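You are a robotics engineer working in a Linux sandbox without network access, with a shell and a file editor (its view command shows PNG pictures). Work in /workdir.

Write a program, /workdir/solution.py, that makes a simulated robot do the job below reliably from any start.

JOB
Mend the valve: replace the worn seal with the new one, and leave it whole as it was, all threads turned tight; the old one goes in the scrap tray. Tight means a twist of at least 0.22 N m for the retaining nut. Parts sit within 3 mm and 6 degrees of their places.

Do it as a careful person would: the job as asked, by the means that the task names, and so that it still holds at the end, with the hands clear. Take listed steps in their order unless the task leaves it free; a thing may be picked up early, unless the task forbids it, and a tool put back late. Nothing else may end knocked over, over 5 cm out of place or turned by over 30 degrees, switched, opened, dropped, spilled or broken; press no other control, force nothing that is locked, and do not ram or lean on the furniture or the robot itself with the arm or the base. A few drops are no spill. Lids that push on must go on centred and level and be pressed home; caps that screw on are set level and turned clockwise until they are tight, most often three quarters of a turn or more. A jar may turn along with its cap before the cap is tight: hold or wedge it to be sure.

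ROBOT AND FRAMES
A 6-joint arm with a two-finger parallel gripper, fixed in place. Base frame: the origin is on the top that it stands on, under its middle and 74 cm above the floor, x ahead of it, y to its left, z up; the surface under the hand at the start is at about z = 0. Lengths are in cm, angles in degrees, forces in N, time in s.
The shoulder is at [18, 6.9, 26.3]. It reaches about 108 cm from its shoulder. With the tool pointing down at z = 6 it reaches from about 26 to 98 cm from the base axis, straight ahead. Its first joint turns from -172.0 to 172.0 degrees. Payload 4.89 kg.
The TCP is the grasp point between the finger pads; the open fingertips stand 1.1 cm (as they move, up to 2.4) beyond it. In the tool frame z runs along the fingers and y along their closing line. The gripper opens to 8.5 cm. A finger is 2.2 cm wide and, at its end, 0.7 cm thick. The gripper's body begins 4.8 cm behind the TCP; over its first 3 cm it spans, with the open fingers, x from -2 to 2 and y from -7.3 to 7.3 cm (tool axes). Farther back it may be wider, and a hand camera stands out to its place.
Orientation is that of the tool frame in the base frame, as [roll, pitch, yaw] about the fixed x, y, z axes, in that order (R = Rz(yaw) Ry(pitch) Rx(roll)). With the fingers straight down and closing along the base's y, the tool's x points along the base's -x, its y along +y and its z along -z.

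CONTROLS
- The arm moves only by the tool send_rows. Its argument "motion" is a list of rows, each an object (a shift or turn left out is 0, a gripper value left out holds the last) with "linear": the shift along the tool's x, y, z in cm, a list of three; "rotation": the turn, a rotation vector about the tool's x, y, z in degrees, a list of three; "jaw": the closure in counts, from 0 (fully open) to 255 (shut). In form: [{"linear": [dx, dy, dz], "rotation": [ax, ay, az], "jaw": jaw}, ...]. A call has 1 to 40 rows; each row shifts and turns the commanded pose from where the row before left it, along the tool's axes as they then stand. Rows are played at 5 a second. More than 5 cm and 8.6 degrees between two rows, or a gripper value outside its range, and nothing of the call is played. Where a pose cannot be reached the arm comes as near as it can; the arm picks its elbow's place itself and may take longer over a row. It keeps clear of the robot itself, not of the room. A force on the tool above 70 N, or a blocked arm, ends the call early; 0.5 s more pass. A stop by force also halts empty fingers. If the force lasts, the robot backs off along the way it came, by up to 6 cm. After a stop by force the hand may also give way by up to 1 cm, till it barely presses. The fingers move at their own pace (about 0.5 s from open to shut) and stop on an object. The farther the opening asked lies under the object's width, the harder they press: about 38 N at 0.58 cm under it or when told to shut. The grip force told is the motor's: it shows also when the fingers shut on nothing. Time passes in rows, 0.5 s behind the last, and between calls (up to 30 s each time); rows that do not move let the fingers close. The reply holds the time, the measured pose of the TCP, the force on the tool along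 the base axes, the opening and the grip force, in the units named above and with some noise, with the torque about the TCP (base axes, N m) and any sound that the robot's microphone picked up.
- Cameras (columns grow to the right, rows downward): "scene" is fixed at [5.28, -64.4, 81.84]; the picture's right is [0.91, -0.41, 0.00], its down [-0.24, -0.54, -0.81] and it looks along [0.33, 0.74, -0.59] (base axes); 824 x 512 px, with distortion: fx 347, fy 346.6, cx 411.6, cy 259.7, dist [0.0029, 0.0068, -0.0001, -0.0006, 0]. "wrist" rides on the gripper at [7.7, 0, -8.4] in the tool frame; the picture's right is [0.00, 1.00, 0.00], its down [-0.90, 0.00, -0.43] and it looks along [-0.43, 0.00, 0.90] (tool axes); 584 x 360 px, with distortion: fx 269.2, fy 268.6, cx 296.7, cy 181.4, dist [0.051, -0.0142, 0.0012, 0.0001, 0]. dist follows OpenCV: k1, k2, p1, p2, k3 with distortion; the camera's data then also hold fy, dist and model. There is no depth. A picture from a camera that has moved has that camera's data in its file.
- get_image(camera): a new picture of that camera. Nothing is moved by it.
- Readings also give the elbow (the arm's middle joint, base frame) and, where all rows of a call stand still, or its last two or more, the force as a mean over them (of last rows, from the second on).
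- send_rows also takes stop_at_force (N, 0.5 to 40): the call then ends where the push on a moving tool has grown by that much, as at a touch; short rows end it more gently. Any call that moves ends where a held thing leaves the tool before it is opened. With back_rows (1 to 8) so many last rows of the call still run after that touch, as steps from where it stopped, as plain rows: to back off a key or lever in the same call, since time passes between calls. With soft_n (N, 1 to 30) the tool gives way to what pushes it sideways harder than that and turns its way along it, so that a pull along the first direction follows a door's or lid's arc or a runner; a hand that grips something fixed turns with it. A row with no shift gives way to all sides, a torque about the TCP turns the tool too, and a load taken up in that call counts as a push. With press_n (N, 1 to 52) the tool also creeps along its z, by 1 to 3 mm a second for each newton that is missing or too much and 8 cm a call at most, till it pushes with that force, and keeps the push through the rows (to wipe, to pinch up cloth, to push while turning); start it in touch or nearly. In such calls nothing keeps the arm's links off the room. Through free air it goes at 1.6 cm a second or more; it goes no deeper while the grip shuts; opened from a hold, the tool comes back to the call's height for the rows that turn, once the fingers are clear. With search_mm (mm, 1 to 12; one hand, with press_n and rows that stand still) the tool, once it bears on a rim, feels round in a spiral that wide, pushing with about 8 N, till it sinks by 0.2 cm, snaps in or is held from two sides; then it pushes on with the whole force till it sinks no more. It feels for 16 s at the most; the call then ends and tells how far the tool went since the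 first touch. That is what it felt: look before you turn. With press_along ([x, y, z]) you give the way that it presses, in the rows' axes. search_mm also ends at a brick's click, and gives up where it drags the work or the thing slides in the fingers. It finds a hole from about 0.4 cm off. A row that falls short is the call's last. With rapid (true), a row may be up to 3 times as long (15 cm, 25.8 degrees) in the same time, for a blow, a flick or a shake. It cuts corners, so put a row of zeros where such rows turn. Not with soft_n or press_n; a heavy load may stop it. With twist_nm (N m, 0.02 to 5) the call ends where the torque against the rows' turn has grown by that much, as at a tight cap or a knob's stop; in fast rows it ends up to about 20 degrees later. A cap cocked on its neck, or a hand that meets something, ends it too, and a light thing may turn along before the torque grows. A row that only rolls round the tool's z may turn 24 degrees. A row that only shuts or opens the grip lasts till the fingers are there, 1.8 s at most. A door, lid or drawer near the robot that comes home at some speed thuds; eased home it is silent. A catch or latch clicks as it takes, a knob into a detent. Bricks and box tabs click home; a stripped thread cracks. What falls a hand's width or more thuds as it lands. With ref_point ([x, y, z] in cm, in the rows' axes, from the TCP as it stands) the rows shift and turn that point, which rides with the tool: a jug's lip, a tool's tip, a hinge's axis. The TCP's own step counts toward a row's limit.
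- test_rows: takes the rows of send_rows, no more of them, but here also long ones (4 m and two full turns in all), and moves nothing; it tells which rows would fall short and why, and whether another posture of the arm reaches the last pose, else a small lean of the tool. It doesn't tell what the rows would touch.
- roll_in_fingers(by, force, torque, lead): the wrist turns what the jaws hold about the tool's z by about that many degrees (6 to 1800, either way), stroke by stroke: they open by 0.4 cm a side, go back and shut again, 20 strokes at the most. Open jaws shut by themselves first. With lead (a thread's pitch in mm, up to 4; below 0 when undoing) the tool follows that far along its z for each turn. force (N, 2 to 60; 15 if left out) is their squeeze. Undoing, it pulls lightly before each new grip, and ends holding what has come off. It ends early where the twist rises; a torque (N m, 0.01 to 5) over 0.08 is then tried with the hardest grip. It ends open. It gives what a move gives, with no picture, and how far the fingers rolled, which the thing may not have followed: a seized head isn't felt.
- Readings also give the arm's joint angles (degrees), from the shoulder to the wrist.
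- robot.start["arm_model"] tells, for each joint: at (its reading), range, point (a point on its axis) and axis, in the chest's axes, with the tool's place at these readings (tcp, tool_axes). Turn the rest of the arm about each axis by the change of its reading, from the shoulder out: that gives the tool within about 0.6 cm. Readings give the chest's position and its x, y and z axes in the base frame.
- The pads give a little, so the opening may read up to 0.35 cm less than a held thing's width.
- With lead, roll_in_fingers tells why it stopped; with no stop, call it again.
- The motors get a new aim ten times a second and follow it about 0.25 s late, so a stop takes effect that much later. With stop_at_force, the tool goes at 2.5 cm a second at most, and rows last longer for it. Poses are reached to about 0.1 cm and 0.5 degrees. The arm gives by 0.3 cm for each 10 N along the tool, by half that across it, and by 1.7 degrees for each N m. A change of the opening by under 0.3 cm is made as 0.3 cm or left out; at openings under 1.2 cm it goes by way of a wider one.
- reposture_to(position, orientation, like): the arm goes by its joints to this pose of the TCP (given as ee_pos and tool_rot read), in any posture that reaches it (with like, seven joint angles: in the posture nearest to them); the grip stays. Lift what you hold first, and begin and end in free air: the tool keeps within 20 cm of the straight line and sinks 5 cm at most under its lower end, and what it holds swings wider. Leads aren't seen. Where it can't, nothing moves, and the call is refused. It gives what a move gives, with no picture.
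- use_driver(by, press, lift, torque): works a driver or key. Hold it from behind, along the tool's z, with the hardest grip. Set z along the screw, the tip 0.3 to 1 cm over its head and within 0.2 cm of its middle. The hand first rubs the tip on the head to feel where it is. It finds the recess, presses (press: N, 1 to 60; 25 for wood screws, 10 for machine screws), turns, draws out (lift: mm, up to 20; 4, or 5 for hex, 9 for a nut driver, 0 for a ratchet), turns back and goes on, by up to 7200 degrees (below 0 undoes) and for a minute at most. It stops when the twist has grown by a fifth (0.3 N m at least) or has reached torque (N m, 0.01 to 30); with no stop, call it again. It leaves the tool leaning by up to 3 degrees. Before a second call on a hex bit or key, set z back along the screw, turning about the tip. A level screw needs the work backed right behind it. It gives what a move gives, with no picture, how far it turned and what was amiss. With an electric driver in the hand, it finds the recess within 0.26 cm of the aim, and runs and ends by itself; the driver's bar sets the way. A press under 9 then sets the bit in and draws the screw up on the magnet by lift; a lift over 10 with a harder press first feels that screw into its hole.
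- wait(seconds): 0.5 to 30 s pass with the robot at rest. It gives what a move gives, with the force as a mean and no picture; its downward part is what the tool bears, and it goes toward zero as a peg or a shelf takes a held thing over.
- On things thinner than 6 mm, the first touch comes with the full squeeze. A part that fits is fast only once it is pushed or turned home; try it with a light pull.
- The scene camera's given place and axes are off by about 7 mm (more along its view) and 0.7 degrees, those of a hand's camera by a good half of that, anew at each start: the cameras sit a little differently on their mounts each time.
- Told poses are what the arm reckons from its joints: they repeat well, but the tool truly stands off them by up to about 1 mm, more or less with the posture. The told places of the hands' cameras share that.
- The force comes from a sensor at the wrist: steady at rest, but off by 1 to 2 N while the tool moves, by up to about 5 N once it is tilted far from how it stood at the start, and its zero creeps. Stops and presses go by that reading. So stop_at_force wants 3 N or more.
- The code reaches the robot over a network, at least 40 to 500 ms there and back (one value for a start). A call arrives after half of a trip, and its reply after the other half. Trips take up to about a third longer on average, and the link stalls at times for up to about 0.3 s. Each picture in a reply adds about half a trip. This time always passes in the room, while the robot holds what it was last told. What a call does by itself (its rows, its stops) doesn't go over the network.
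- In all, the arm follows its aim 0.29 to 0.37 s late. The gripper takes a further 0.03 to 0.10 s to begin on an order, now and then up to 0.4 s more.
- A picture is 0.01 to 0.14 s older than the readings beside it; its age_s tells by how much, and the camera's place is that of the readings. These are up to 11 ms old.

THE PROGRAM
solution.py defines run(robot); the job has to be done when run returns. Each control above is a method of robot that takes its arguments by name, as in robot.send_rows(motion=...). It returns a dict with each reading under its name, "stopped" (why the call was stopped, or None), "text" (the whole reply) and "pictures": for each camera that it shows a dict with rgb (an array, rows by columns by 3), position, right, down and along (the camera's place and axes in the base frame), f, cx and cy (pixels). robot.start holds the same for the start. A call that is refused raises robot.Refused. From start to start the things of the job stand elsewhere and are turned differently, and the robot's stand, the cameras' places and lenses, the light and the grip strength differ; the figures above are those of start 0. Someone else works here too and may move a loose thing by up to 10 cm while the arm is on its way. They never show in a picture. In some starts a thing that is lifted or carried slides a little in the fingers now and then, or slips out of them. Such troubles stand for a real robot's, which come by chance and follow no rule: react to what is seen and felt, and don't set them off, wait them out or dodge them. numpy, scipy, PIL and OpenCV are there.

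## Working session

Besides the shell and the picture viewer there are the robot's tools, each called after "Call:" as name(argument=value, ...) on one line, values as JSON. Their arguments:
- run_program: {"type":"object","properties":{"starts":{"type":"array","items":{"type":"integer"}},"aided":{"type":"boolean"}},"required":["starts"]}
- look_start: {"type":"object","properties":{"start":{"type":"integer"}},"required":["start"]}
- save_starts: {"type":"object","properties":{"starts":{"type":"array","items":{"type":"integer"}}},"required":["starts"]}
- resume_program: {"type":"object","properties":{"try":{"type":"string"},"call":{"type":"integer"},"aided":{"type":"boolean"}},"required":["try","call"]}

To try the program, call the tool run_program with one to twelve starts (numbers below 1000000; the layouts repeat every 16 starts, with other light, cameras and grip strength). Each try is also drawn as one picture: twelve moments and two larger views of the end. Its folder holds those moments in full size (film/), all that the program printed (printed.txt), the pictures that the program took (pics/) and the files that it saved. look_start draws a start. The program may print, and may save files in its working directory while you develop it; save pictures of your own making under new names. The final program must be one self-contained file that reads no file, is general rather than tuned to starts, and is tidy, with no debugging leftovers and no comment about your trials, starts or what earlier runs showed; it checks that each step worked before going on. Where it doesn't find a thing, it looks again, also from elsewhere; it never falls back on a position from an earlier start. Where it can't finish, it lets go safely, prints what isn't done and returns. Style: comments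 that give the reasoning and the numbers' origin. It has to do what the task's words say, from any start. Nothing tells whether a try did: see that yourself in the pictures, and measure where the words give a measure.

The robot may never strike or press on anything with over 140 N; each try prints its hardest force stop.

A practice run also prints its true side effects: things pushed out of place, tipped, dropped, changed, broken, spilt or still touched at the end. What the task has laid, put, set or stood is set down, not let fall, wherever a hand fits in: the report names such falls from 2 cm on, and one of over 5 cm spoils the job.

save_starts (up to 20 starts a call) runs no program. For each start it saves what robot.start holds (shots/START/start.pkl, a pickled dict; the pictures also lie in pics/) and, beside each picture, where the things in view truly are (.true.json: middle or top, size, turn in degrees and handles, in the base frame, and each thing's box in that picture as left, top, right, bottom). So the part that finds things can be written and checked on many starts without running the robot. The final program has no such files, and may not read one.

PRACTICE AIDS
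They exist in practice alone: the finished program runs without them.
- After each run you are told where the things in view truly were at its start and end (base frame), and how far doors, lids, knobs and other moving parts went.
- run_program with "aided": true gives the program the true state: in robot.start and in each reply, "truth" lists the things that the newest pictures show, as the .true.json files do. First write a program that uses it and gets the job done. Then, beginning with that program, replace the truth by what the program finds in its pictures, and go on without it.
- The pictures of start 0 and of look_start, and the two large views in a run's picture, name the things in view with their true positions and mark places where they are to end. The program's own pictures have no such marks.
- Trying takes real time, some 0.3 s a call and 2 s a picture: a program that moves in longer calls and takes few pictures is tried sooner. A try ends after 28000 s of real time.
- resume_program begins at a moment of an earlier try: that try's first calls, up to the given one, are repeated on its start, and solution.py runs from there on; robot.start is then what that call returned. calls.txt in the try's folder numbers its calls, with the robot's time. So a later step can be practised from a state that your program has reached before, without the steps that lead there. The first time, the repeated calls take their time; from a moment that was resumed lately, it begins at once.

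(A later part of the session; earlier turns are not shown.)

```bash
cd /workdir && sed -n 520,900p main.py
```

```text
    def radius(self, place):
        return apart(place, self.first_joint)

    def polar(self, radius, bearing, z):
        return self.first_joint + radius * heading(bearing) + z * UP

    def rows(self, way, step, angle):
        """Rows through the (place, yaw, tilt) of the way. They swing round the first joint, clear of the robot."""
        pose, rows = self.tool, []
        last = np.array([self.radius(self.at), self.bearing(self.at), self.at[2], self.yaw, self.tilt])
        for place, yaw, tilt in way:
            goal = np.array([self.radius(place), self.bearing(place), place[2], yaw, tilt])
            change = goal - last
            length = np.linalg.norm([change[0], np.radians(change[1]) * max(goal[0], last[0]), change[2]])
            count = int(max(length / step, np.hypot(*change[3:]) / angle)) + 1
            for k in range(1, count + 1):
                between = last + change * k / count
                ahead = Pose(self.polar(*between[:3]), tool_axes(*between[3:]))
                row = pose.sees(ahead)
                rows.append({'linear': row.origin.tolist(),
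                             'rotation': Rotation.from_matrix(row.axes).as_rotvec(degrees=True).tolist()})
                pose = ahead
            last = goal
        return rows

    def can_reach(self, way):
        return 'every row is in reach' in self.robot.test_rows(motion=self.rows(way, 12, 30)[:40])['text']

    def play(self, rows, **stops):
        """Returns whether a force or a twist ended the rows early."""
        for first in range(0, len(rows), 40):
            self.reply = self.robot.send_rows(motion=rows[first:first + 40], **stops)
            if 'left the tool' in (self.reply['stopped'] or ''):
                raise Mishap('it slipped out of the fingers')
            if self.reply['stopped']:
                return True
        return False

    def follow(self, way, step=3.0, **stops):
        """Goes along a way that should be free, and comes to rest for a sharp picture."""
        if self.play(self.rows(way, step, 7) + [REST], **stops):
            raise Mishap('the hand met something')
        if np.linalg.norm(self.at - way[-1][0]) > 0.6:
            raise Mishap('the arm fell short')

    def go(self, place, step=3.0, **stops):
        self.follow([(place, self.yaw, self.tilt)], step, **stops)

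    def way_to(self, place, yaw, tilt, wide=False):
        """Up, across and down. The wide way turns the hand far enough out for the wrist to clear the upper arm."""
        way = [(level(self.at) + max(self.at[2], TRAVEL_HEIGHT) * UP, self.yaw, self.tilt),
               (level(place) + max(place[2], TRAVEL_HEIGHT) * UP, yaw, tilt), (place, yaw, tilt)]
        if wide:
            far = self.polar(60, self.bearing(place), TRAVEL_HEIGHT + 8)
            way[1:1] = [(far, self.yaw + self.bearing(place) - self.bearing(self.at), self.tilt), (far, yaw, tilt)]
        return way

    def reachable_way(self, place, yaw, tilt, onward=()):
        """A way to the place from whose end the `onward` places are in reach as well, or None."""
        ways = (self.way_to(place, yaw, tilt, wide) for wide in (False, True))
        return next((way for way in ways if self.can_reach(way + [(point, yaw, tilt) for point in onward])), None)

    def travel(self, place, yaw, tilt):
        way = self.reachable_way(place, yaw, tilt)
        if way is None:
            raise Mishap('the arm cannot get there')
        self.follow(way)

    def shift(self, rise, step, **stops):
        """Straight up or down from the commanded pose, in touch or not. Returns whether a force stopped it."""
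        count = int(abs(rise) / step) + 1
        return self.play([{'linear': (self.tool.axes.T @ UP * rise / count).tolist()}] * count + [REST] * 2, **stops)

    def jaws(self, opening):
        """The opening falls evenly from 8.52 cm at count 0 to nothing at 255."""
        self.play([{'jaw': int(np.clip(round(255 * (1 - opening / 8.52)), 0, 255))}, REST, REST])

    def roll(self, **how):
        self.reply = self.robot.roll_in_fingers(**how)
        return self.reply['stopped'] or ''

    def look(self):
        return View(self.robot.get_image(camera='wrist')['pictures']['wrist'], self.camera, self.opening)

    def balls(self, place, yaw, tilt, opening):
        """Fingers, gripper, camera and wrist as balls: their middles and radii."""
        half = opening / 2
        fingers = [(0, half + 0.4, finger_reach(opening) - 0.8, 1.1), (0, half + 0.7, -1.5, 1.2),
                   (0, half + 1.8, -4, 1.7), (0, 4.5, -6.3, 2.6)]
        balls = np.array(fingers + [(x, -y, z, r) for x, y, z, r in fingers] + [
            (0, 0, -8, 3.5), (0, 0, -13, 4.2), (0, 0, -18, 4.2), (0, 0, -24.2, 5),
            (8.2, 0, -9.7, 1.9), (5, 0, -11, 2), (-4, 0, -10, 2.2)])
        tool = Pose(place, tool_axes(yaw, tilt))
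        # By the arm's model the wrist is 24.2 cm behind the TCP and 13.4 cm left of the first joint's plane; the
        # next joint lies 10 cm nearer the base, square to the tool, and the forearm ends 12.7 cm right of that.
        wrist = tool.outward(-24.2 * UP)
        left = heading(self.bearing(wrist) + 90 - np.degrees(np.arcsin(min(13.4 / self.radius(wrist), 1))))
        link = np.cross(left, tool.axes[:, 2])
        joint = wrist + 10 * link / max(np.linalg.norm(link), 1e-6)
        return np.vstack([tool.outward(balls[:, :3]), joint, joint - 12.7 * left]), np.append(balls[:, 3], [5, 5])


# ---------------------------------------------------------------- the table

class Table:
    """What is known of the work place."""

    def __init__(self, valve, views):
        self.valve = valve
        self.views = list(views)
        self.tray = None
        self.loose = {}   # the pose in which each part off the valve was last seen or left
        self.taken = []   # places that turned out not to be bare
        ground = grid(valve, 50, 2.0)
        self.edges = ConvexHull(ground[self.empty(ground[:, None] + circle(3, 0, 8)).all(1), :2]).equations

    def empty(self, points):
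        """A point is in free air, or on bare table, if any of the first views shows table through it."""
        return np.any([view.shows('table', points)[0] for view in self.views], 0)

    def beyond_edge(self, points):
        """No table shows through such points, but nothing stands there either."""
        return (points[..., :2] @ self.edges[:, :2].T + self.edges[:, 2] > 0).any(-1)

    def posts(self, without):
        """The known things as upright cylinders: place, radius, height."""
        posts = [(pose.origin, part.shape.radius, part.shape.height)
                 for part, pose in self.loose.items() if part is not without]
        if without is not VALVE:
            posts += [(self.valve, 8.5, 1.0), (self.valve, 4.4, 3.0), (self.valve, 2.9, STACK.height)]
        if without is not TRAY and self.tray is not None:
            posts.append((self.tray, 7.0, 2.2))
        return posts

    def crowding(self, middles, radii, without):
        """How far the balls cut into a 2 cm margin round the known things, and into space not seen to be empty."""
        cost = 0.0
        for place, radius, height in self.posts(without):
            beside, above = apart(middles, place) - radius, middles[:, 2] - height
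            gaps = np.hypot(beside.clip(0), above.clip(0)) + np.maximum(beside, above).clip(None, 0) - radii
            cost += ((2 - gaps).clip(0) ** 2).sum()
        probes = middles[:, None] + (radii[:, None, None] + 1) * np.vstack([circle(1, 0, 8), circle(0.7, -0.7, 4)])
        probes[..., 2] = probes[..., 2].clip(0.3)
        return cost + 4 * (~self.empty(probes) & ~self.beyond_edge(probes)).mean(1).sum()

    def take_in(self, view, parts, half):
        """Looks for the parts round their last places. Returns those seen.

        The parts that are hardest to mistake are matched first, and keep the others off their places.
        """
        seen = []
        for part in (NEW_SEAL, FLOAT, PISTON, NUT, BUTTON, WORN_SEAL):
            if part not in parts:
                continue
            places = grid(self.loose[part].origin, half, 0.4) if part in self.loose else grid(self.valve, 50, 0.5)
            keep = apart(places, self.valve) > 6
            for other in seen:
                keep &= apart(places, self.loose[other].origin) > 3.5
            support, pose = spot_part(view, part, places[keep])
            if support > part.support and self.on_table(pose.origin, view):
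                self.loose[part] = pose
                seen.append(part)
        return seen

    def on_table(self, place, view):
        """Rules out the prints on the leaflet, the floor, and the valve's own top."""
        behind_valve = STACK.hides((place + UP - self.valve)[None], view.eye().origin - self.valve)[0]
        return not behind_valve and self.empty(place + circle(4.5, 0)).mean() > 0.35


# ---------------------------------------------------------------- the job

ATTEMPTS = 6
TIGHT = 0.45   # N m: twice what the job asks for, which leaves room for the sensor's drift


class Job:
    def __init__(self, robot):
        self.robot = robot
        self.arm = Arm(robot)
        self.table = None
        self.on_stem = {WORN_SEAL, PISTON, FLOAT, NUT, BUTTON}
        self.missing = set()   # parts that got away, and may be on the stem or on the table
        self.part = None       # the part being worked on
        self.held = None       # its pose in the tool's frame, while it is in the fingers

    def steps(self):
        yield 'find the valve', self.survey
        for part in (BUTTON, NUT, FLOAT, PISTON):
            yield f'take off the {part.name}', lambda part=part: self.bring(part, self.park)
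        yield 'lay the worn seal in the scrap tray', lambda: self.bring(WORN_SEAL, self.scrap)
        for part in (NEW_SEAL, PISTON, FLOAT, NUT):
            yield f'put on the {part.name}', lambda part=part: self.bring(part, self.put_on)
        yield 'tighten the retaining nut', self.tighten_nut
        yield 'put on the flush button', lambda: self.bring(BUTTON, self.put_on)

    # ---- looking

    def find_valve(self):
        """Returns the valve's pose and the view that showed it."""
        arm, pictures = self.arm, self.robot.start['pictures']
        first = [View(pictures['scene'], Camera()), View(pictures['wrist'], arm.camera, arm.opening)]
        guesses = sorted((guess for view in first for guess in valve_guesses(view, arm.first_joint, 90)),
                         key=lambda guess: -guess[0])
        sweep = [arm.polar(60, bearing, 0) for bearing in (0, -40, 40, -80, 80)]
        for place in [place for _, place in guesses if 30 < arm.radius(place) < 90] + sweep:
            # A valve at the edge of a picture is looked at once more, from straight in front.
            for _ in range(2):
                view = self.look_from(arm.polar(max(arm.radius(place) - 12, 44), arm.bearing(place), 46), 0)
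                found = valve_guesses(view, place, 40) if view else []
                if not found:
                    break
                place = found[0][1]
                support, pose = fit_square(view, VALVE, place)
                if support > 0.5:
                    return pose, view
        raise GiveUp('the valve is nowhere to be seen')

    def look_from(self, place, turned):
        """A view with the fingers down and the hand turned from the arm's bearing, or None if out of reach."""
        way = self.arm.reachable_way(place, self.arm.bearing(place) + turned, 0)
        if way is None:
            return None
        self.arm.follow(way, 4)
        return self.arm.look()

    def survey(self):
        """Finds the valve's axis, and with it how the wrist camera sits, from views all round and at all heights."""
        arm = self.arm
        arm.jaws(8.5)
        pose, view = self.find_valve()
        arm.camera.tint = view.tint_at(pose.origin + ROUND_PLATE)
        out = heading(arm.bearing(pose.origin))
        views = [view] + [self.look_from(pose.origin + ahead * out + z * UP, turned) for ahead, z, turned in
                          ((14, 44, 90), (0, 46, -90), (0, 31, -110), (-2, 38, 0), (0, 28, 120), (-2, 28, 0))]
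        views = [view for view in views if view]
        _, pose = fit(views, VALVE, pose, SLIDE + SWIVEL + MOUNT, (10, 6, 4))

        scene = View(self.robot.get_image(camera='scene')['pictures']['scene'], Camera())
        scene.camera.tint = scene.tint_at(pose.origin + ROUND_PLATE)
        self.table = Table(pose.origin, views + [scene])
        support, pose = fit(views + [self.side_view()], VALVE, pose, SLIDE + SWIVEL + MOUNT, (5, 3, 2, 2))
        if support < 0.5:
            raise GiveUp('the views of the valve do not agree')
        self.table.valve = pose.origin
        for view in views[:3]:
            self.table.take_in(view, [NEW_SEAL], 12)
        trays = [tray for tray in (spot_tray(view, pose.origin, 50) for view in views) if tray is not None]
        self.table.tray = np.median(trays, 0) if trays else None

    def side_view(self):
        """Looks at the middle of the stem from 29 cm, which shows all of it, and from low enough to tell heights."""
        def lookout(yaw):
            sight = WRIST_CAMERA.outward(29 * UP)
            return self.table.valve + 11 * UP - tool_axes(yaw, 30) @ sight
        yaw = self.choose_yaw(lookout, 30, 8.5, VALVE)
        self.arm.travel(lookout(yaw), yaw, 30)
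        self.arm.jaws(8.5)
        return self.arm.look()

    def height_on_stem(self, part):
        """The height of the part's foot on the stem, or None if it is not seen there."""
        view, results = self.side_view(), []
        for z in np.arange(part.seat, STEM_TOP + 0.5, 1.0):
            _, start = view.best_shift(part.shape, upright(self.table.valve + z * UP), np.outer(np.arange(-5, 6) / 10, UP))
            support, pose = fit([view], part.shape, start, [freedom(shift=0.3 * UP)], (3, 2))
            if view.share(part.colour, pose.outward(part.shape.wall_points())) > 0.5:
                results.append((support, pose))
        support, pose = best_of(results)
        return pose.origin[2] if support > 0.4 else None

    def lookouts(self, place):
        """Views of the place from above; then from other sides, and from higher up over the table round it."""
        arm, valve = self.arm, self.table.valve
        for middle, z, turned in [(place, 30, 60), (place, 30, -60), (place, 44, 0)] + [
                (valve + 25 * heading(arm.bearing(valve) + side), 44, 0) for side in (0, -60, -120, 60, 120)]:
            # The camera looks ahead: its picture's middle is a fifth of the height before the TCP.
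            over = middle - 0.2 * z * heading(arm.bearing(middle) + turned)
            # Near the base the raised arm would meet the robot's body; the wide lens sees it from farther out too.
            for nearest in (36, 44, 52):
                view = self.look_from(arm.polar(np.clip(arm.radius(over), nearest, 85), arm.bearing(over), z), turned)
                if view:
                    yield view
                    break

    def locate(self, part):
        """The part's pose on the table and the view that shows it. Anything loose may have been moved."""
        table = self.table
        self.arm.jaws(8.5)
        for count, view in enumerate(self.lookouts(table.loose[part].origin if part in table.loose else table.valve)):
            parts = {part, *table.loose} - ({WORN_SEAL} - {part})
            if part in table.take_in(view, parts, 14 if count < 2 else 45):
                return table.loose[part], view
        raise GiveUp(f'the {part.name} is nowhere to be seen')

    def check_hold(self, part, view):
        """Sees whether the part is still in the fingers, and follows it if it has slid or turned in them."""
        arm, shape = self.arm, part.shape
        if arm.opening < 1.2:
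            raise Mishap('the fingers are empty')
        if part is WORN_SEAL:
            return
        tool = arm.tool
        across, closing, along = tool.axes.T
        start = tool.carries(self.held)
        # Rubber gives along the closing line.
        squash = np.eye(3) - np.outer(closing, closing) * (1 - min(arm.opening / part.width + 0.02, 1))

        def in_fingers(pose, shift, angle, reaches):
            freedoms = [freedom(shift=shift * across), freedom(shift=shift * along), freedom(shift=0.08 * closing),
                        freedom(rotation=angle * closing), freedom(rotation=np.cross(closing, UP))]
            support, pose = fit([view], shape, Pose(pose.origin, squash @ pose.axes), freedoms, reaches, shape.height / 2)
            return support, Pose(pose.origin, np.linalg.inv(squash) @ pose.axes)

        def coloured(pose):
            return part.colour == 'plain' or view.share(part.colour, pose.outward(shape.wall_points())) > 0.4

        unmoved, _ = in_fingers(start, 0.12, 1, (4, 3, 2.5))
        if unmoved > 0.5 and coloured(start):
            return
        shifts = grid(0 * UP, 1.5, 0.1)[:, :2] @ np.array([across, along])
        starts = []
        for angle in range(-30, 31, 5):
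            axes = turn(angle * closing) @ start.axes
            leaning = Pose(start.outward(shape.height / 2 * UP) - shape.height / 2 * axes[:, 2], squash @ axes)
            sharpness, leaning = view.best_shift(shape, leaning, shifts)
            starts.append((sharpness, Pose(leaning.origin, axes)))
        results = [in_fingers(pose, 0.4, 5, (5, 3, 2.5)) for pose in [start] + best_few(starts, 4)]
        support, pose = best_of(result for result in results if coloured(result[1]))
        if pose is None:
            raise Mishap('the fingers are empty')
        # A ring's rims are easily taken for one another, so only a much better match counts as a slide.
        if support > max(1.5 * unmoved, 0.5):
            self.held = tool.sees(pose)

    # ---- planning

    def choose_yaw(self, tcp, tilt, opening, without):
        """The reachable yaw at which the hand has most room; `tcp` gives the TCP's place for a yaw.

        A tilted hand is best turned 65 degrees from the arm's bearing, where the wrist is clear of the robot.
        """
        arm = self.arm
        bearing = arm.bearing(tcp(0))

        def cost(yaw):
            awkward = ((yaw - bearing - (65 if tilt > 10 else 0)) / 70) ** 2
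            return awkward + self.table.crowding(*arm.balls(tcp(yaw), yaw, tilt, opening), without)

        for yaw in sorted(bearing + np.arange(-135, 136, 10), key=cost):
            # The hand has to get there from behind, and to rise straight up from there.
            place = tcp(yaw)
            if arm.reachable_way(place + approach(yaw, tilt), yaw, tilt, [place, level(place) + TRAVEL_HEIGHT * UP]):
                return yaw
        raise Mishap('the arm cannot get there')

    def choose_parking(self, part):
        """A bare spot near the valve, with room for the hand and well away from all else."""
        arm, table = self.arm, self.table
        places = grid(table.valve, 36, 2.0)
        # Nearer than 36 cm to the first joint the wrist cannot point the fingers down at the table.
        places = places[(apart(places, table.valve) > 15) & (arm.radius(places) > 36) & (arm.radius(places) < 78)]
        places = places[table.empty(places[:, None] + np.vstack([circle(r, 0) for r in (2, 4.5, 7)])).all(1)]
        if not len(places):
            raise GiveUp('there is no room to set parts down')
        costs = 0.02 * apart(places, table.valve) ** 2
        # Whatever topples or is moved should stay clear of the table's edge, and of tall things like the leaflet.
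        for radius, z, weight in ((11, 0, 10), (14, 8, 40)):
            ring = places[:, None] + circle(radius, z)
            costs += weight * (~table.empty(ring) & ~(table.beyond_edge(ring) & (z > 0))).mean(1)
        # The camera needs clear table behind the new seal when that is picked up.
        others = [(pose.origin, 16 if other is NEW_SEAL else 11.5) for other, pose in table.loose.items() if other is not part]
        others += [(place, 12) for place in table.taken] + ([] if table.tray is None else [(table.tray, 16)])
        for place, room in others:
            costs += 0.5 * (room - apart(places, place)).clip(0) ** 2

        def total(k):
            yaws = arm.bearing(places[k]) + np.array([55, 80, 105] if part.tilt else [-45, 0, 45])
            return costs[k] + min(table.crowding(*arm.balls(part.grasp(places[k], yaw), yaw, part.tilt, 8), part)
                                  for yaw in yaws)
```

```bash
cd /workdir && sed -n 900,1240p main.py; cat dev.py; cat mk.sh ed.py off.py rep.py
```

```text
                                  for yaw in yaws)

        return places[min(np.argsort(costs)[:60], key=total)]

    def upright_tilt(self):
        """The tilt of the hand at which the held part stands upright."""
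        x, _, z = self.held.axes[:, 2]
        return np.degrees(np.arctan2(-x, -z))

    def tcp_for(self, foot, yaw):
        """The TCP's place when the held part stands upright with its foot there."""
        return foot - tool_axes(yaw, self.upright_tilt()) @ self.held.origin

    def foot_height(self):
        return self.arm.tool.outward(self.held.origin)[2]

    # ---- taking

    def bring(self, part, deliver):
        """Takes the part from wherever it is and delivers it, starting afresh after a mishap."""
        self.part = part
        for _ in range(ATTEMPTS):
            try:
                self.take(part)
                deliver(part)
                return
            except Mishap as mishap:
                print(f'{part.name}: {mishap}; trying again')
                self.make_safe(part)
        raise GiveUp(f'the {part.name} failed {ATTEMPTS} times')

    def make_safe(self, part):
        """Ends with an empty hand at travel height. A part that is still held is set down on the table."""
        arm = self.arm
        if self.held is not None:
            try:
                arm.shift(max(TRAVEL_HEIGHT - arm.at[2], 0), 1.0, stop_at_force=40)
                self.check_hold(part, arm.look())
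                self.park(part)
            except Mishap:
                self.held = None
                self.missing.add(part)
        arm.jaws(max(arm.opening, min(part.width + 2, 8.5)))
        arm.shift(max(TRAVEL_HEIGHT - arm.at[2], 0), 2.0)

    def take(self, part):
        height = part.seat if part in self.on_stem else None
        if part in self.missing:
            height = self.height_on_stem(part)
            self.missing.discard(part)
        if height is None:
            self.on_stem.discard(part)
            self.take_from_table(part)
        else:
            self.take_from_stem(part, height)

    def grip(self, part, pose, firmly=True):
        """Shuts the fingers on the part. A light grip squeezes a seal by 0.5 cm, which leaves its bore open."""
        arm = self.arm
        arm.jaws(SHUT if firmly else part.width - 0.5)
        # The pads give by up to 0.35 cm; a seal off the stem is squashed to 2.2 cm.
        if not (2.0 if part.shape is SEAL else part.width - 0.45) < arm.opening < part.width + 0.3:
            raise Mishap('the fingers did not find it')
        self.held = arm.tool.sees(pose)
        self.held.origin[1] = 0   # the fingers centre it on their closing line

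    def take_from_stem(self, part, height):
        arm, foot = self.arm, self.table.valve + height * UP
        opening = part.width + 2
        yaw = self.choose_yaw(lambda yaw: part.grasp(foot, yaw), part.tilt, opening, VALVE)
        grasp = part.grasp(foot, yaw)
        arm.travel(grasp + approach(yaw, part.tilt), yaw, part.tilt)
        arm.jaws(opening)
        self.missing.add(part)
        arm.go(grasp, 1.0, stop_at_force=8)
        self.grip(part, upright(foot), firmly=part is not NEW_SEAL or height < THREAD_TOP - 1.5)
        if part is NUT:
            self.unscrew_nut()
        # The button pops off and a seal drags along the whole stem; the others come freely.
        if arm.shift(STEM_TOP + 1 - self.foot_height(), 0.5, stop_at_force=40 if part.shape is SEAL or part is BUTTON else 15):
            arm.jaws(opening)
            self.held = None
            raise Mishap('it sticks on the stem')
        self.on_stem.discard(part)
        self.missing.discard(part)
        self.check_hold(part, arm.look())

    def unscrew_nut(self):
        """The right-hand thread has a pitch of 2 mm and about seven turns; a call does some two of them."""
        arm, held, force = self.arm, self.held, 30
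        self.held = None
        for _ in range(8):
            ending = arm.roll(by=-1800, force=force, lead=-2)
            if 'come off' in ending:
                self.held = Pose(held.origin * UP, held.axes)
                return
            if ending:
                force = 60
        raise Mishap('it does not come off its thread')

    def take_from_table(self, part):
        arm, opening = self.arm, part.width + 2
        pose, view = self.locate(part)
        yaw = self.choose_yaw(lambda yaw: part.grasp(pose.origin, yaw), part.tilt, opening, part)
        # A second look from 7 cm over the grasp shows whether it is still there.
        arm.travel(part.grasp(pose.origin, yaw) + 7 * UP - (3 * heading(yaw) if part.tilt else 0), yaw, part.tilt)
        close = arm.look()
        support, seen = fit([close], part.shape, pose, SLIDE, (8, 5, 3, 2))
        if support < part.support - 0.15 or apart(seen.origin, pose.origin) > 0.8:
            raise Mishap('it is no longer where it was seen')
        _, pose = fit([view, close], part.shape, seen, SLIDE, (3, 2))
        self.table.loose[part] = pose
        arm.jaws(opening)
        arm.go(part.grasp(pose.origin, yaw), 1.0, stop_at_force=6)
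        self.grip(part, pose, firmly=part is not NEW_SEAL)
        if part is NEW_SEAL:
            # So light a grip tells nothing by its width.
            self.check_hold(part, arm.look())

    # ---- delivering

    def hover(self, part, place, without):
        """Carries the part to 9 cm over the place, higher than anything loose, and looks."""
        tilt = self.upright_tilt()
        yaw = self.choose_yaw(lambda yaw: self.tcp_for(place, yaw), tilt, part.width + 2, without)
        self.arm.travel(self.tcp_for(place + 9 * UP, yaw), yaw, tilt)
        view = self.arm.look()
        self.check_hold(part, view)
        return view

    def set_down(self, part, place, opening):
        """Lowers the part until the force tells that it stands, and only then lets go."""
        arm = self.arm
        arm.follow([(self.tcp_for(place + 2.5 * UP, arm.yaw), arm.yaw, self.upright_tilt())], 1.0, stop_at_force=8)
        if not arm.shift(-3.3, 0.25, stop_at_force=4) or self.foot_height() > place[2] + 1.5:
            raise Mishap('it did not come to stand on the table')
        arm.jaws(opening)
        self.held = None
        self.table.loose[part] = upright(place)
        arm.shift(8, 2.0)

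    def park(self, part):
        table = self.table
        for _ in range(4):
            place = self.choose_parking(part)
            view = self.hover(part, place, part)
            held = self.arm.tool.carries(self.held)
            spot = place + np.vstack([circle(1.5, 0), circle(3.5, 0)])
            spot = spot[~part.shape.hides(held.inward(spot), held.inward(view.eye().origin))]
            # The arm's shadow may be tinted, so the spot is compared with the table right round it as well.
            if max(view.share('table', spot), view.share('table', spot, view.tint_at(place + circle(6, 0)))) > 0.7:
                self.set_down(part, place, part.width + 2)
                return
            table.taken.append(place)
            table.take_in(view, set(table.loose) - {part, WORN_SEAL}, 14)
        raise GiveUp(f'there is no room for the {part.name}')

    def locate_tray(self):
        table = self.table
        for view in self.lookouts(table.valve if table.tray is None else table.tray):
            tray = spot_tray(view, table.valve, 55)
            if tray is not None:
                table.tray = tray
                return view
        raise GiveUp('the scrap tray is nowhere to be seen')

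    def scrap(self, part):
        table = self.table
        for _ in range(4):
            tray = None if table.tray is None else spot_tray(self.hover(part, table.tray, TRAY), table.tray, 12)
            if tray is not None and apart(tray, table.tray) < 1.5:
                table.tray = tray
                break
            self.locate_tray()
        else:
            raise Mishap('the scrap tray is not where it was seen')
        # Opened to 5 cm, the fingers stay inside the tray's rim.
        self.set_down(part, tray + TRAY_FLOOR * UP, 5.0)
        del table.loose[part]
        view = self.locate_tray()
        if view.share('black', grid(table.tray, 4, 0.4) + UP) < 0.1:
            raise Mishap('it is not in the tray')

    def put_on(self, part):
        arm, valve = self.arm, self.table.valve
        yaw = self.choose_yaw(lambda yaw: part.grasp(valve + part.seat * UP, yaw), part.tilt, part.width + 2, VALVE)
        arm.travel(self.tcp_for(valve + (STEM_TOP + 2) * UP, yaw), yaw, part.tilt)
        self.check_hold(part, arm.look())
        # A part that leans, or has slid toward the palm, would jam or bring the gripper's body against the stem.
        room = apart(self.tcp_for(valve, yaw), valve) * np.sign((valve - self.tcp_for(valve, yaw)) @ heading(yaw))
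        if abs(self.upright_tilt() - part.tilt) > 4 or abs(room - part.back) > 0.6:
            raise Mishap('it has slid in the fingers')
        arm.follow([(self.tcp_for(valve + (STEM_TOP + 0.8) * UP, yaw), yaw, self.upright_tilt())], 0.5, stop_at_force=6)
        {NEW_SEAL: self.slide_on_seal, NUT: self.start_nut, BUTTON: self.snap_on_button}.get(part, self.slide_on)(part)
        arm.jaws(part.width + 2)
        self.held = None
        self.table.loose.pop(part, None)
        self.missing.add(part)
        arm.go(arm.at + approach(yaw, part.tilt), 1.5)
        if part is not NUT:
            self.check_seated(part)

    def check_seated(self, part):
        height = self.height_on_stem(part)
        if height is None or abs(height - part.seat) > 0.25:
            raise Mishap('it does not sit in its place')
        self.on_stem.add(part)
        self.missing.discard(part)

    def lower_to(self, height, step, force):
        """Lowers the held part until its foot is at that height or the force has grown. Returns where the foot is."""
        self.arm.shift(height - self.foot_height(), step, stop_at_force=force)
        return self.foot_height()

    def feed_down(self, height, step, force, enough):
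        """Like lower_to, but the hand gives way sideways, since a bore is only 0.04 cm wider than the stem.

        The stem's shoulder may stop it once or twice before the foot is lower than `enough`.
        """
        for _ in range(4):
            self.arm.shift(height - self.foot_height(), step, stop_at_force=force, soft_n=3)
            if self.foot_height() < enough:
                return
        raise Mishap('it does not go down the stem')

    def slide_on(self, part):
        self.feed_down(part.seat - 0.8, 0.4, 10, part.seat + 0.3)

    def slide_on_seal(self, part):
        arm = self.arm
        if self.lower_to(THREAD_TOP + 0.9, 0.2, 5) > THREAD_TOP + 1.4:
            raise Mishap('it does not go over the pin')
        # The cone opens the bore; once the stem is in the hub, the hub can be gripped hard without squashing.
        arm.shift(THREAD_TOP - 1.6 - self.foot_height(), 0.2)
        arm.jaws(SHUT)
        # It drags all the way down. On its seat the force grows beyond that drag.
        arm.shift(part.seat + 1.5 - self.foot_height(), 0.6)
        if not arm.shift(-3.0, 0.2, stop_at_force=14):
            raise Mishap('it slid in the fingers before it reached its seat')

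    def start_nut(self, part):
        # The thread takes the nut about 1.2 cm over its seat.
        self.feed_down(part.seat, 0.2, 6, THREAD_TOP - 0.5)

    def tighten_nut(self):
        arm = self.arm
        for _ in range(3):
            height = self.height_on_stem(NUT)
            if height is None:
                raise GiveUp('the retaining nut is not on the stem')
            grasp = NUT.grasp(self.table.valve + height * UP, 0)
            arm.travel(grasp + approach(0, 0), arm.bearing(grasp), 0)
            arm.go(grasp, 1.0, stop_at_force=8)
            for _ in range(6):
                if arm.roll(by=1800, force=20, lead=2, torque=0.3):
                    break
            twist = self.twist_home()
            height = self.height_on_stem(NUT)
            if twist > 0.75 * TIGHT and height is not None and abs(height - NUT.seat) < 0.25:
                self.on_stem.add(NUT)
                self.missing.discard(NUT)
                return
        raise GiveUp('the retaining nut does not get tight on its seat')

    def twist_home(self):
        """Turns the nut clockwise, a degree at a time, until it resists with TIGHT. Returns the twist reached."""
        arm = self.arm
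        grasp = NUT.grasp(self.table.valve + NUT.seat * UP, 0)
        arm.follow([(grasp, arm.bearing(grasp), 0)], 0.5)
        zero = arm.reply['ft_torque'][2]
        arm.jaws(SHUT)
        for _ in range(30):
            twist = arm.reply['ft_torque'][2] - zero
            if twist > TIGHT:
                break
            arm.play([{'rotation': [0, 0, 1.0 if twist > 0.1 else 2.0]}, REST])
        arm.jaws(NUT.width + 2)
        return twist

    def snap_on_button(self, part):
        arm = self.arm
        zero = arm.force
        if self.lower_to(part.seat - 1.0, 0.1, 4) > part.seat + 0.7:
            # It stands on the pin's end: feel round for the socket.
            arm.play([REST] * 5, press_n=10, search_mm=4)
            if self.foot_height() > part.seat + 0.7:
                raise Mishap('its socket does not find the pin')
        # The arm gives, so each 0.2 cm adds about 5 N. Beyond 30 N the fingers slide on the chrome.
        for _ in range(8):
            arm.shift(-0.2, 0.3)
            snapped = 'heard' in arm.reply['text']
            if snapped or arm.force - zero > 28:
                break
        arm.shift(0.03 * (arm.force - zero), 0.5)
        if not snapped:
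            self.press_button()

    def press_button(self):
        """Presses on the button's top with the shut fingertips, harder than any push fit needs (45 N)."""
        arm = self.arm
        arm.jaws(BUTTON.width + 2)
        self.held = None
        self.missing.add(BUTTON)
        arm.go(self.table.valve + (STACK.height + finger_reach(SHUT) + 1.5) * UP)
        arm.jaws(SHUT)
        zero = arm.force
        arm.shift(-2.5, 0.2, stop_at_force=5)
        for _ in range(14):
            arm.shift(-0.2, 0.3)
            if 'heard' in arm.reply['text'] or arm.force - zero > 48:
                break
        arm.shift(4, 1.0)

    def withdraw(self):
        """Sets down what is still held, if need be right where it is, and raises the hand clear of everything."""
        arm = self.arm
        if self.held is not None:
            with suppress(GiveUp, Mishap, self.robot.Refused):
                self.make_safe(self.part)
        if self.held is not None:
            with suppress(Mishap):
                arm.shift(-arm.at[2], 0.4, stop_at_force=4)
            arm.jaws(8.5)
        arm.shift(max(TRAVEL_HEIGHT + 10 - arm.at[2], 0), 2.0)


def run(robot):
    job = Job(robot)
    steps = list(job.steps())
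    for done, (name, step) in enumerate(steps):
        try:
            step()
        except (GiveUp, Mishap, robot.Refused) as reason:
            print(f'Stopped: {reason}. Not done: ' + '; '.join(name for name, _ in steps[done:]) + '.')
            break
    else:
        print('The valve is whole on its new seal, the nut is tight, and the worn seal lies in the scrap tray.')
    job.withdraw()


# ================= development wrapper
import json as _json, time as _time, traceback as _tb, builtins as _b
_L=open('log.txt','w',buffering=1); _T={}; _M=[]; _S={'n':0,'job':None}
def _log(*a): _b.print(*a,file=_L)
def print(*a): _b.print(*a); _log('PRINT',*a)
def _r(x,n=2): return np.round(np.array(x,float),n).tolist()
class _Proxy:
    def __init__(s,r): s.r=r; s.start=r.start; s.Refused=r.Refused; s.note(r.start)
    def note(s,r):
        for t in r.get('truth',[]):
            if 'centre' in t: _T[t['name']]=t
            elif t['name']=='valve scrap': _T['tray']={'centre':t['top'],'tilt':0,'yaw':t['yaw']}
    def __getattr__(s,k):
        def f(**kw):
            r=getattr(s.r,k)(**kw); s.note(r); _S['n']+=1; who=[x.name for x in _tb.extract_stack()[:-1] if x.name not in('f','g','play','follow','<lambda>','<genexpr>')][-2:]
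            if k=='test_rows':
                if 'every row' not in r['text']: _log(_S['n'],'test',r['text'][:110])
            elif k=='get_image':
                j=_S['job']; a=j.arm
                _M.append(dict(cam=kw['camera'],who=who,call=_S['n'],w=a.opening,ee=a.reply['ee_pos'],rot=a.reply['tool_rot'],truth=r.get('truth',[]),mount=a.camera.mount.tolist(),tint=a.camera.tint.tolist(),valve=None if j.table is None else j.table.valve.tolist(),part=_S.get('part'),held=None if j.held is None else [j.held.origin.tolist(),j.held.axes.tolist()]))
                _json.dump(_M,open('meta.json','w')); _log(_S['n'],'look',who)
            else:
                ex=[l[:60] for l in r['text'].split('\n') if l.startswith(('heard','out of','fingers r'))]; h=''
                t=_T.get(_S.get('part'))
                if t and _S['job'].held is not None: h=(_r(np.array(t['centre'])-r['ee_pos'],1),t['tilt'])
                _log(_S['n'],'/'.join(who),r['clock'],r['ee_pos'],'F',_r(r.get('mean force',r['contact_force']),1),'Tz',r['ft_torque'][2],'w',r['grip_width'],h,ex or '',(r['stopped'] or '')[:50])
            return r
        return f
def _hook(cls,name,after=None,before=None):
    old=getattr(cls,name)
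    def g(s,*a,**k):
        if before: before(s,*a)
        r=old(s,*a,**k)
        if after: after(s,r,*a)
        return r
    setattr(cls,name,g)
def _err(part,pose):
    t=_T.get(part.name)
    return t and (_r(pose.outward(part.shape.height/2*UP)-t['centre']),'lean',_r(np.degrees(np.arccos(np.clip(pose.axes[2,2],-1,1))),0),t['tilt'])
def _b4(s,part,d): _S['part']=part.name; _log('=====',part.name,d.__name__)
_hook(Job,'bring',before=_b4)
_hook(Job,'survey',lambda s,r:_log('## valve',_r(s.table.valve),_T.get('piston',{}).get('centre'),'mount',_r(s.arm.camera.mount),'tray',s.table.tray,_T.get('tray'),[_err(p,q) for p,q in s.table.loose.items()]))
_hook(Job,'locate',lambda s,r,p:_log('## locate',p.name,_r(r[0].origin),_err(p,r[0])))
_hook(Job,'grip',before=lambda s,p,q:_log('## grip',p.name,_err(p,q)))
_hook(Job,'check_hold',lambda s,r,p,v:_log('## hold',p.name,_err(p,s.arm.tool.carries(s.held))))
_hook(Job,'height_on_stem',lambda s,r,p:_log('## height',p.name,r and round(r,2),_T.get(p.name,{}).get('foot_top_z')))
_hook(Job,'choose_yaw',lambda s,r,tcp,*a:_log('## yaw',round(r-s.arm.bearing(tcp(0))),'crowd',round(s.table.crowding(*s.arm.balls(tcp(r),r,a[0],a[1]),a[2]),1)))
_hook(Job,'choose_parking',lambda s,r,p:_log('## park',_r(r-s.table.valve,0)))
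_hook(Job,'twist_home',lambda s,r:_log('## twist',r))
_hook(Job,'__init__',lambda s,r,*a:_S.update(job=s))
_run=run
def run(robot):
    t=_time.process_time()
    try: _run(_Proxy(robot))
    except Exception: _log(_tb.format_exc()); raise
    finally: _log('cpu',_time.process_time()-t)
cat main.py dev.py > solution.py; python3 -m pyflakes main.py 2>/dev/null; python3 -c "import ast;ast.parse(open('solution.py').read())"
class Ed:
    def __init__(s,f='main.py'): s.f=f; s.s=open(f).read()
    def rep(s,a,b):
        assert s.s.count(a)==1,(s.s.count(a),a)
        s.s=s.s.replace(a,b)
    def between(s,a,b,new):
        assert s.s.count(a)==1,(s.s.count(a),a)
        i=s.s.index(a); j=s.s.index(b,i); s.s=s.s[:i]+new+s.s[j:]
    def save(s): open(s.f,'w').write(s.s)
import json,glob,pickle,numpy as np,cv2,importlib
import main as M
from data import loadpic
def load(d):
    m=json.load(open(d+'/meta.json')); fs=sorted(glob.glob(d+'/pics/*.png'))[2:]
    T={}
    for x,f in zip(m,fs):
        x['file']=f
        for t in x['truth']:
            if 'centre' in t: T[t['name']]=t
            elif t['name']=='valve scrap': T['tray']={'centre':t['top'],'yaw':t['yaw']}
        x['T']=dict(T)
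    return m
class FakeRobot:
    start={'arm_model':{'point':[[6.0,0,0]]},'ee_pos':[50,0,40],'tool_rot':[180,0,180],'grip_width':8.5}
def view(x,cam):
    return M.View(loadpic(x['file']),cam,x['w'] if x['cam']=='wrist' else None)
def job(d):
    import re
    m=load(d); line=[l for l in open(d+'/log.txt') if l.startswith('## valve')][0]
    nums=re.findall(r'\[([^\[\]]*)\]',line)
    valve=np.array(eval('['+nums[0]+']')); mount=np.array(eval('['+re.search(r'mount \[([^\]]*)\]',line).group(1)+']'))
    j=M.Job(FakeRobot()); j.arm.camera.mount=mount
    k=[i for i,x in enumerate(m) if x['cam']=='scene'][0]
    j.arm.camera.tint=np.array(m[k]['tint'])
    views=[view(x,j.arm.camera) for x in m[:k]]
    sc=view(m[k],M.Camera()); sc.camera.tint=sc.tint_at(valve+M.ROUND_PLATE)
    j.table=M.Table(valve,views+[sc])
    j.arm.reachable_way=lambda *a:True
    return j,m,views
SURV=sorted(glob.glob('runs/018_*')+glob.glob('runs/019_*'))
import sys,glob,re
for d in sorted(glob.glob('runs/%s_*'%sys.argv[1])):
    L=open(d+'/log.txt').read().split('\n')
    out=[]; part=''
    for l in L:
        if l.startswith('====='): part=l[6:]
        if l.startswith(('PRINT','Trace','  File')) or re.match(r'[A-Za-z.]*(Error|Refused)',l):
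            if 'valve is whole' not in l: out.append('  '+l[:200])
        m=re.match(r'## (hold|grip|locate) (.*?) (\[[^\]]*\] )?\(\[([^\]]*)\], .lean., ([\d.]+), (\d+)',l)
        if m:
            e=[abs(float(x)) for x in m.group(4).split(',')]
            if max(e)>0.3 or abs(float(m.group(5))-int(m.group(6)))>3: out.append('  '+part+': '+l[:120])
        if l.startswith('## twist'): tw=l[9:13]
        m=re.match(r'## yaw (-?\d+) crowd ([\d.]+)',l)
        if m and float(m.group(2))>19: out.append('  '+part+': '+l)
    print(d,[l for l in L if l.startswith(('cpu','## twist'))]); print('\n'.join(out)) if out else 0
```

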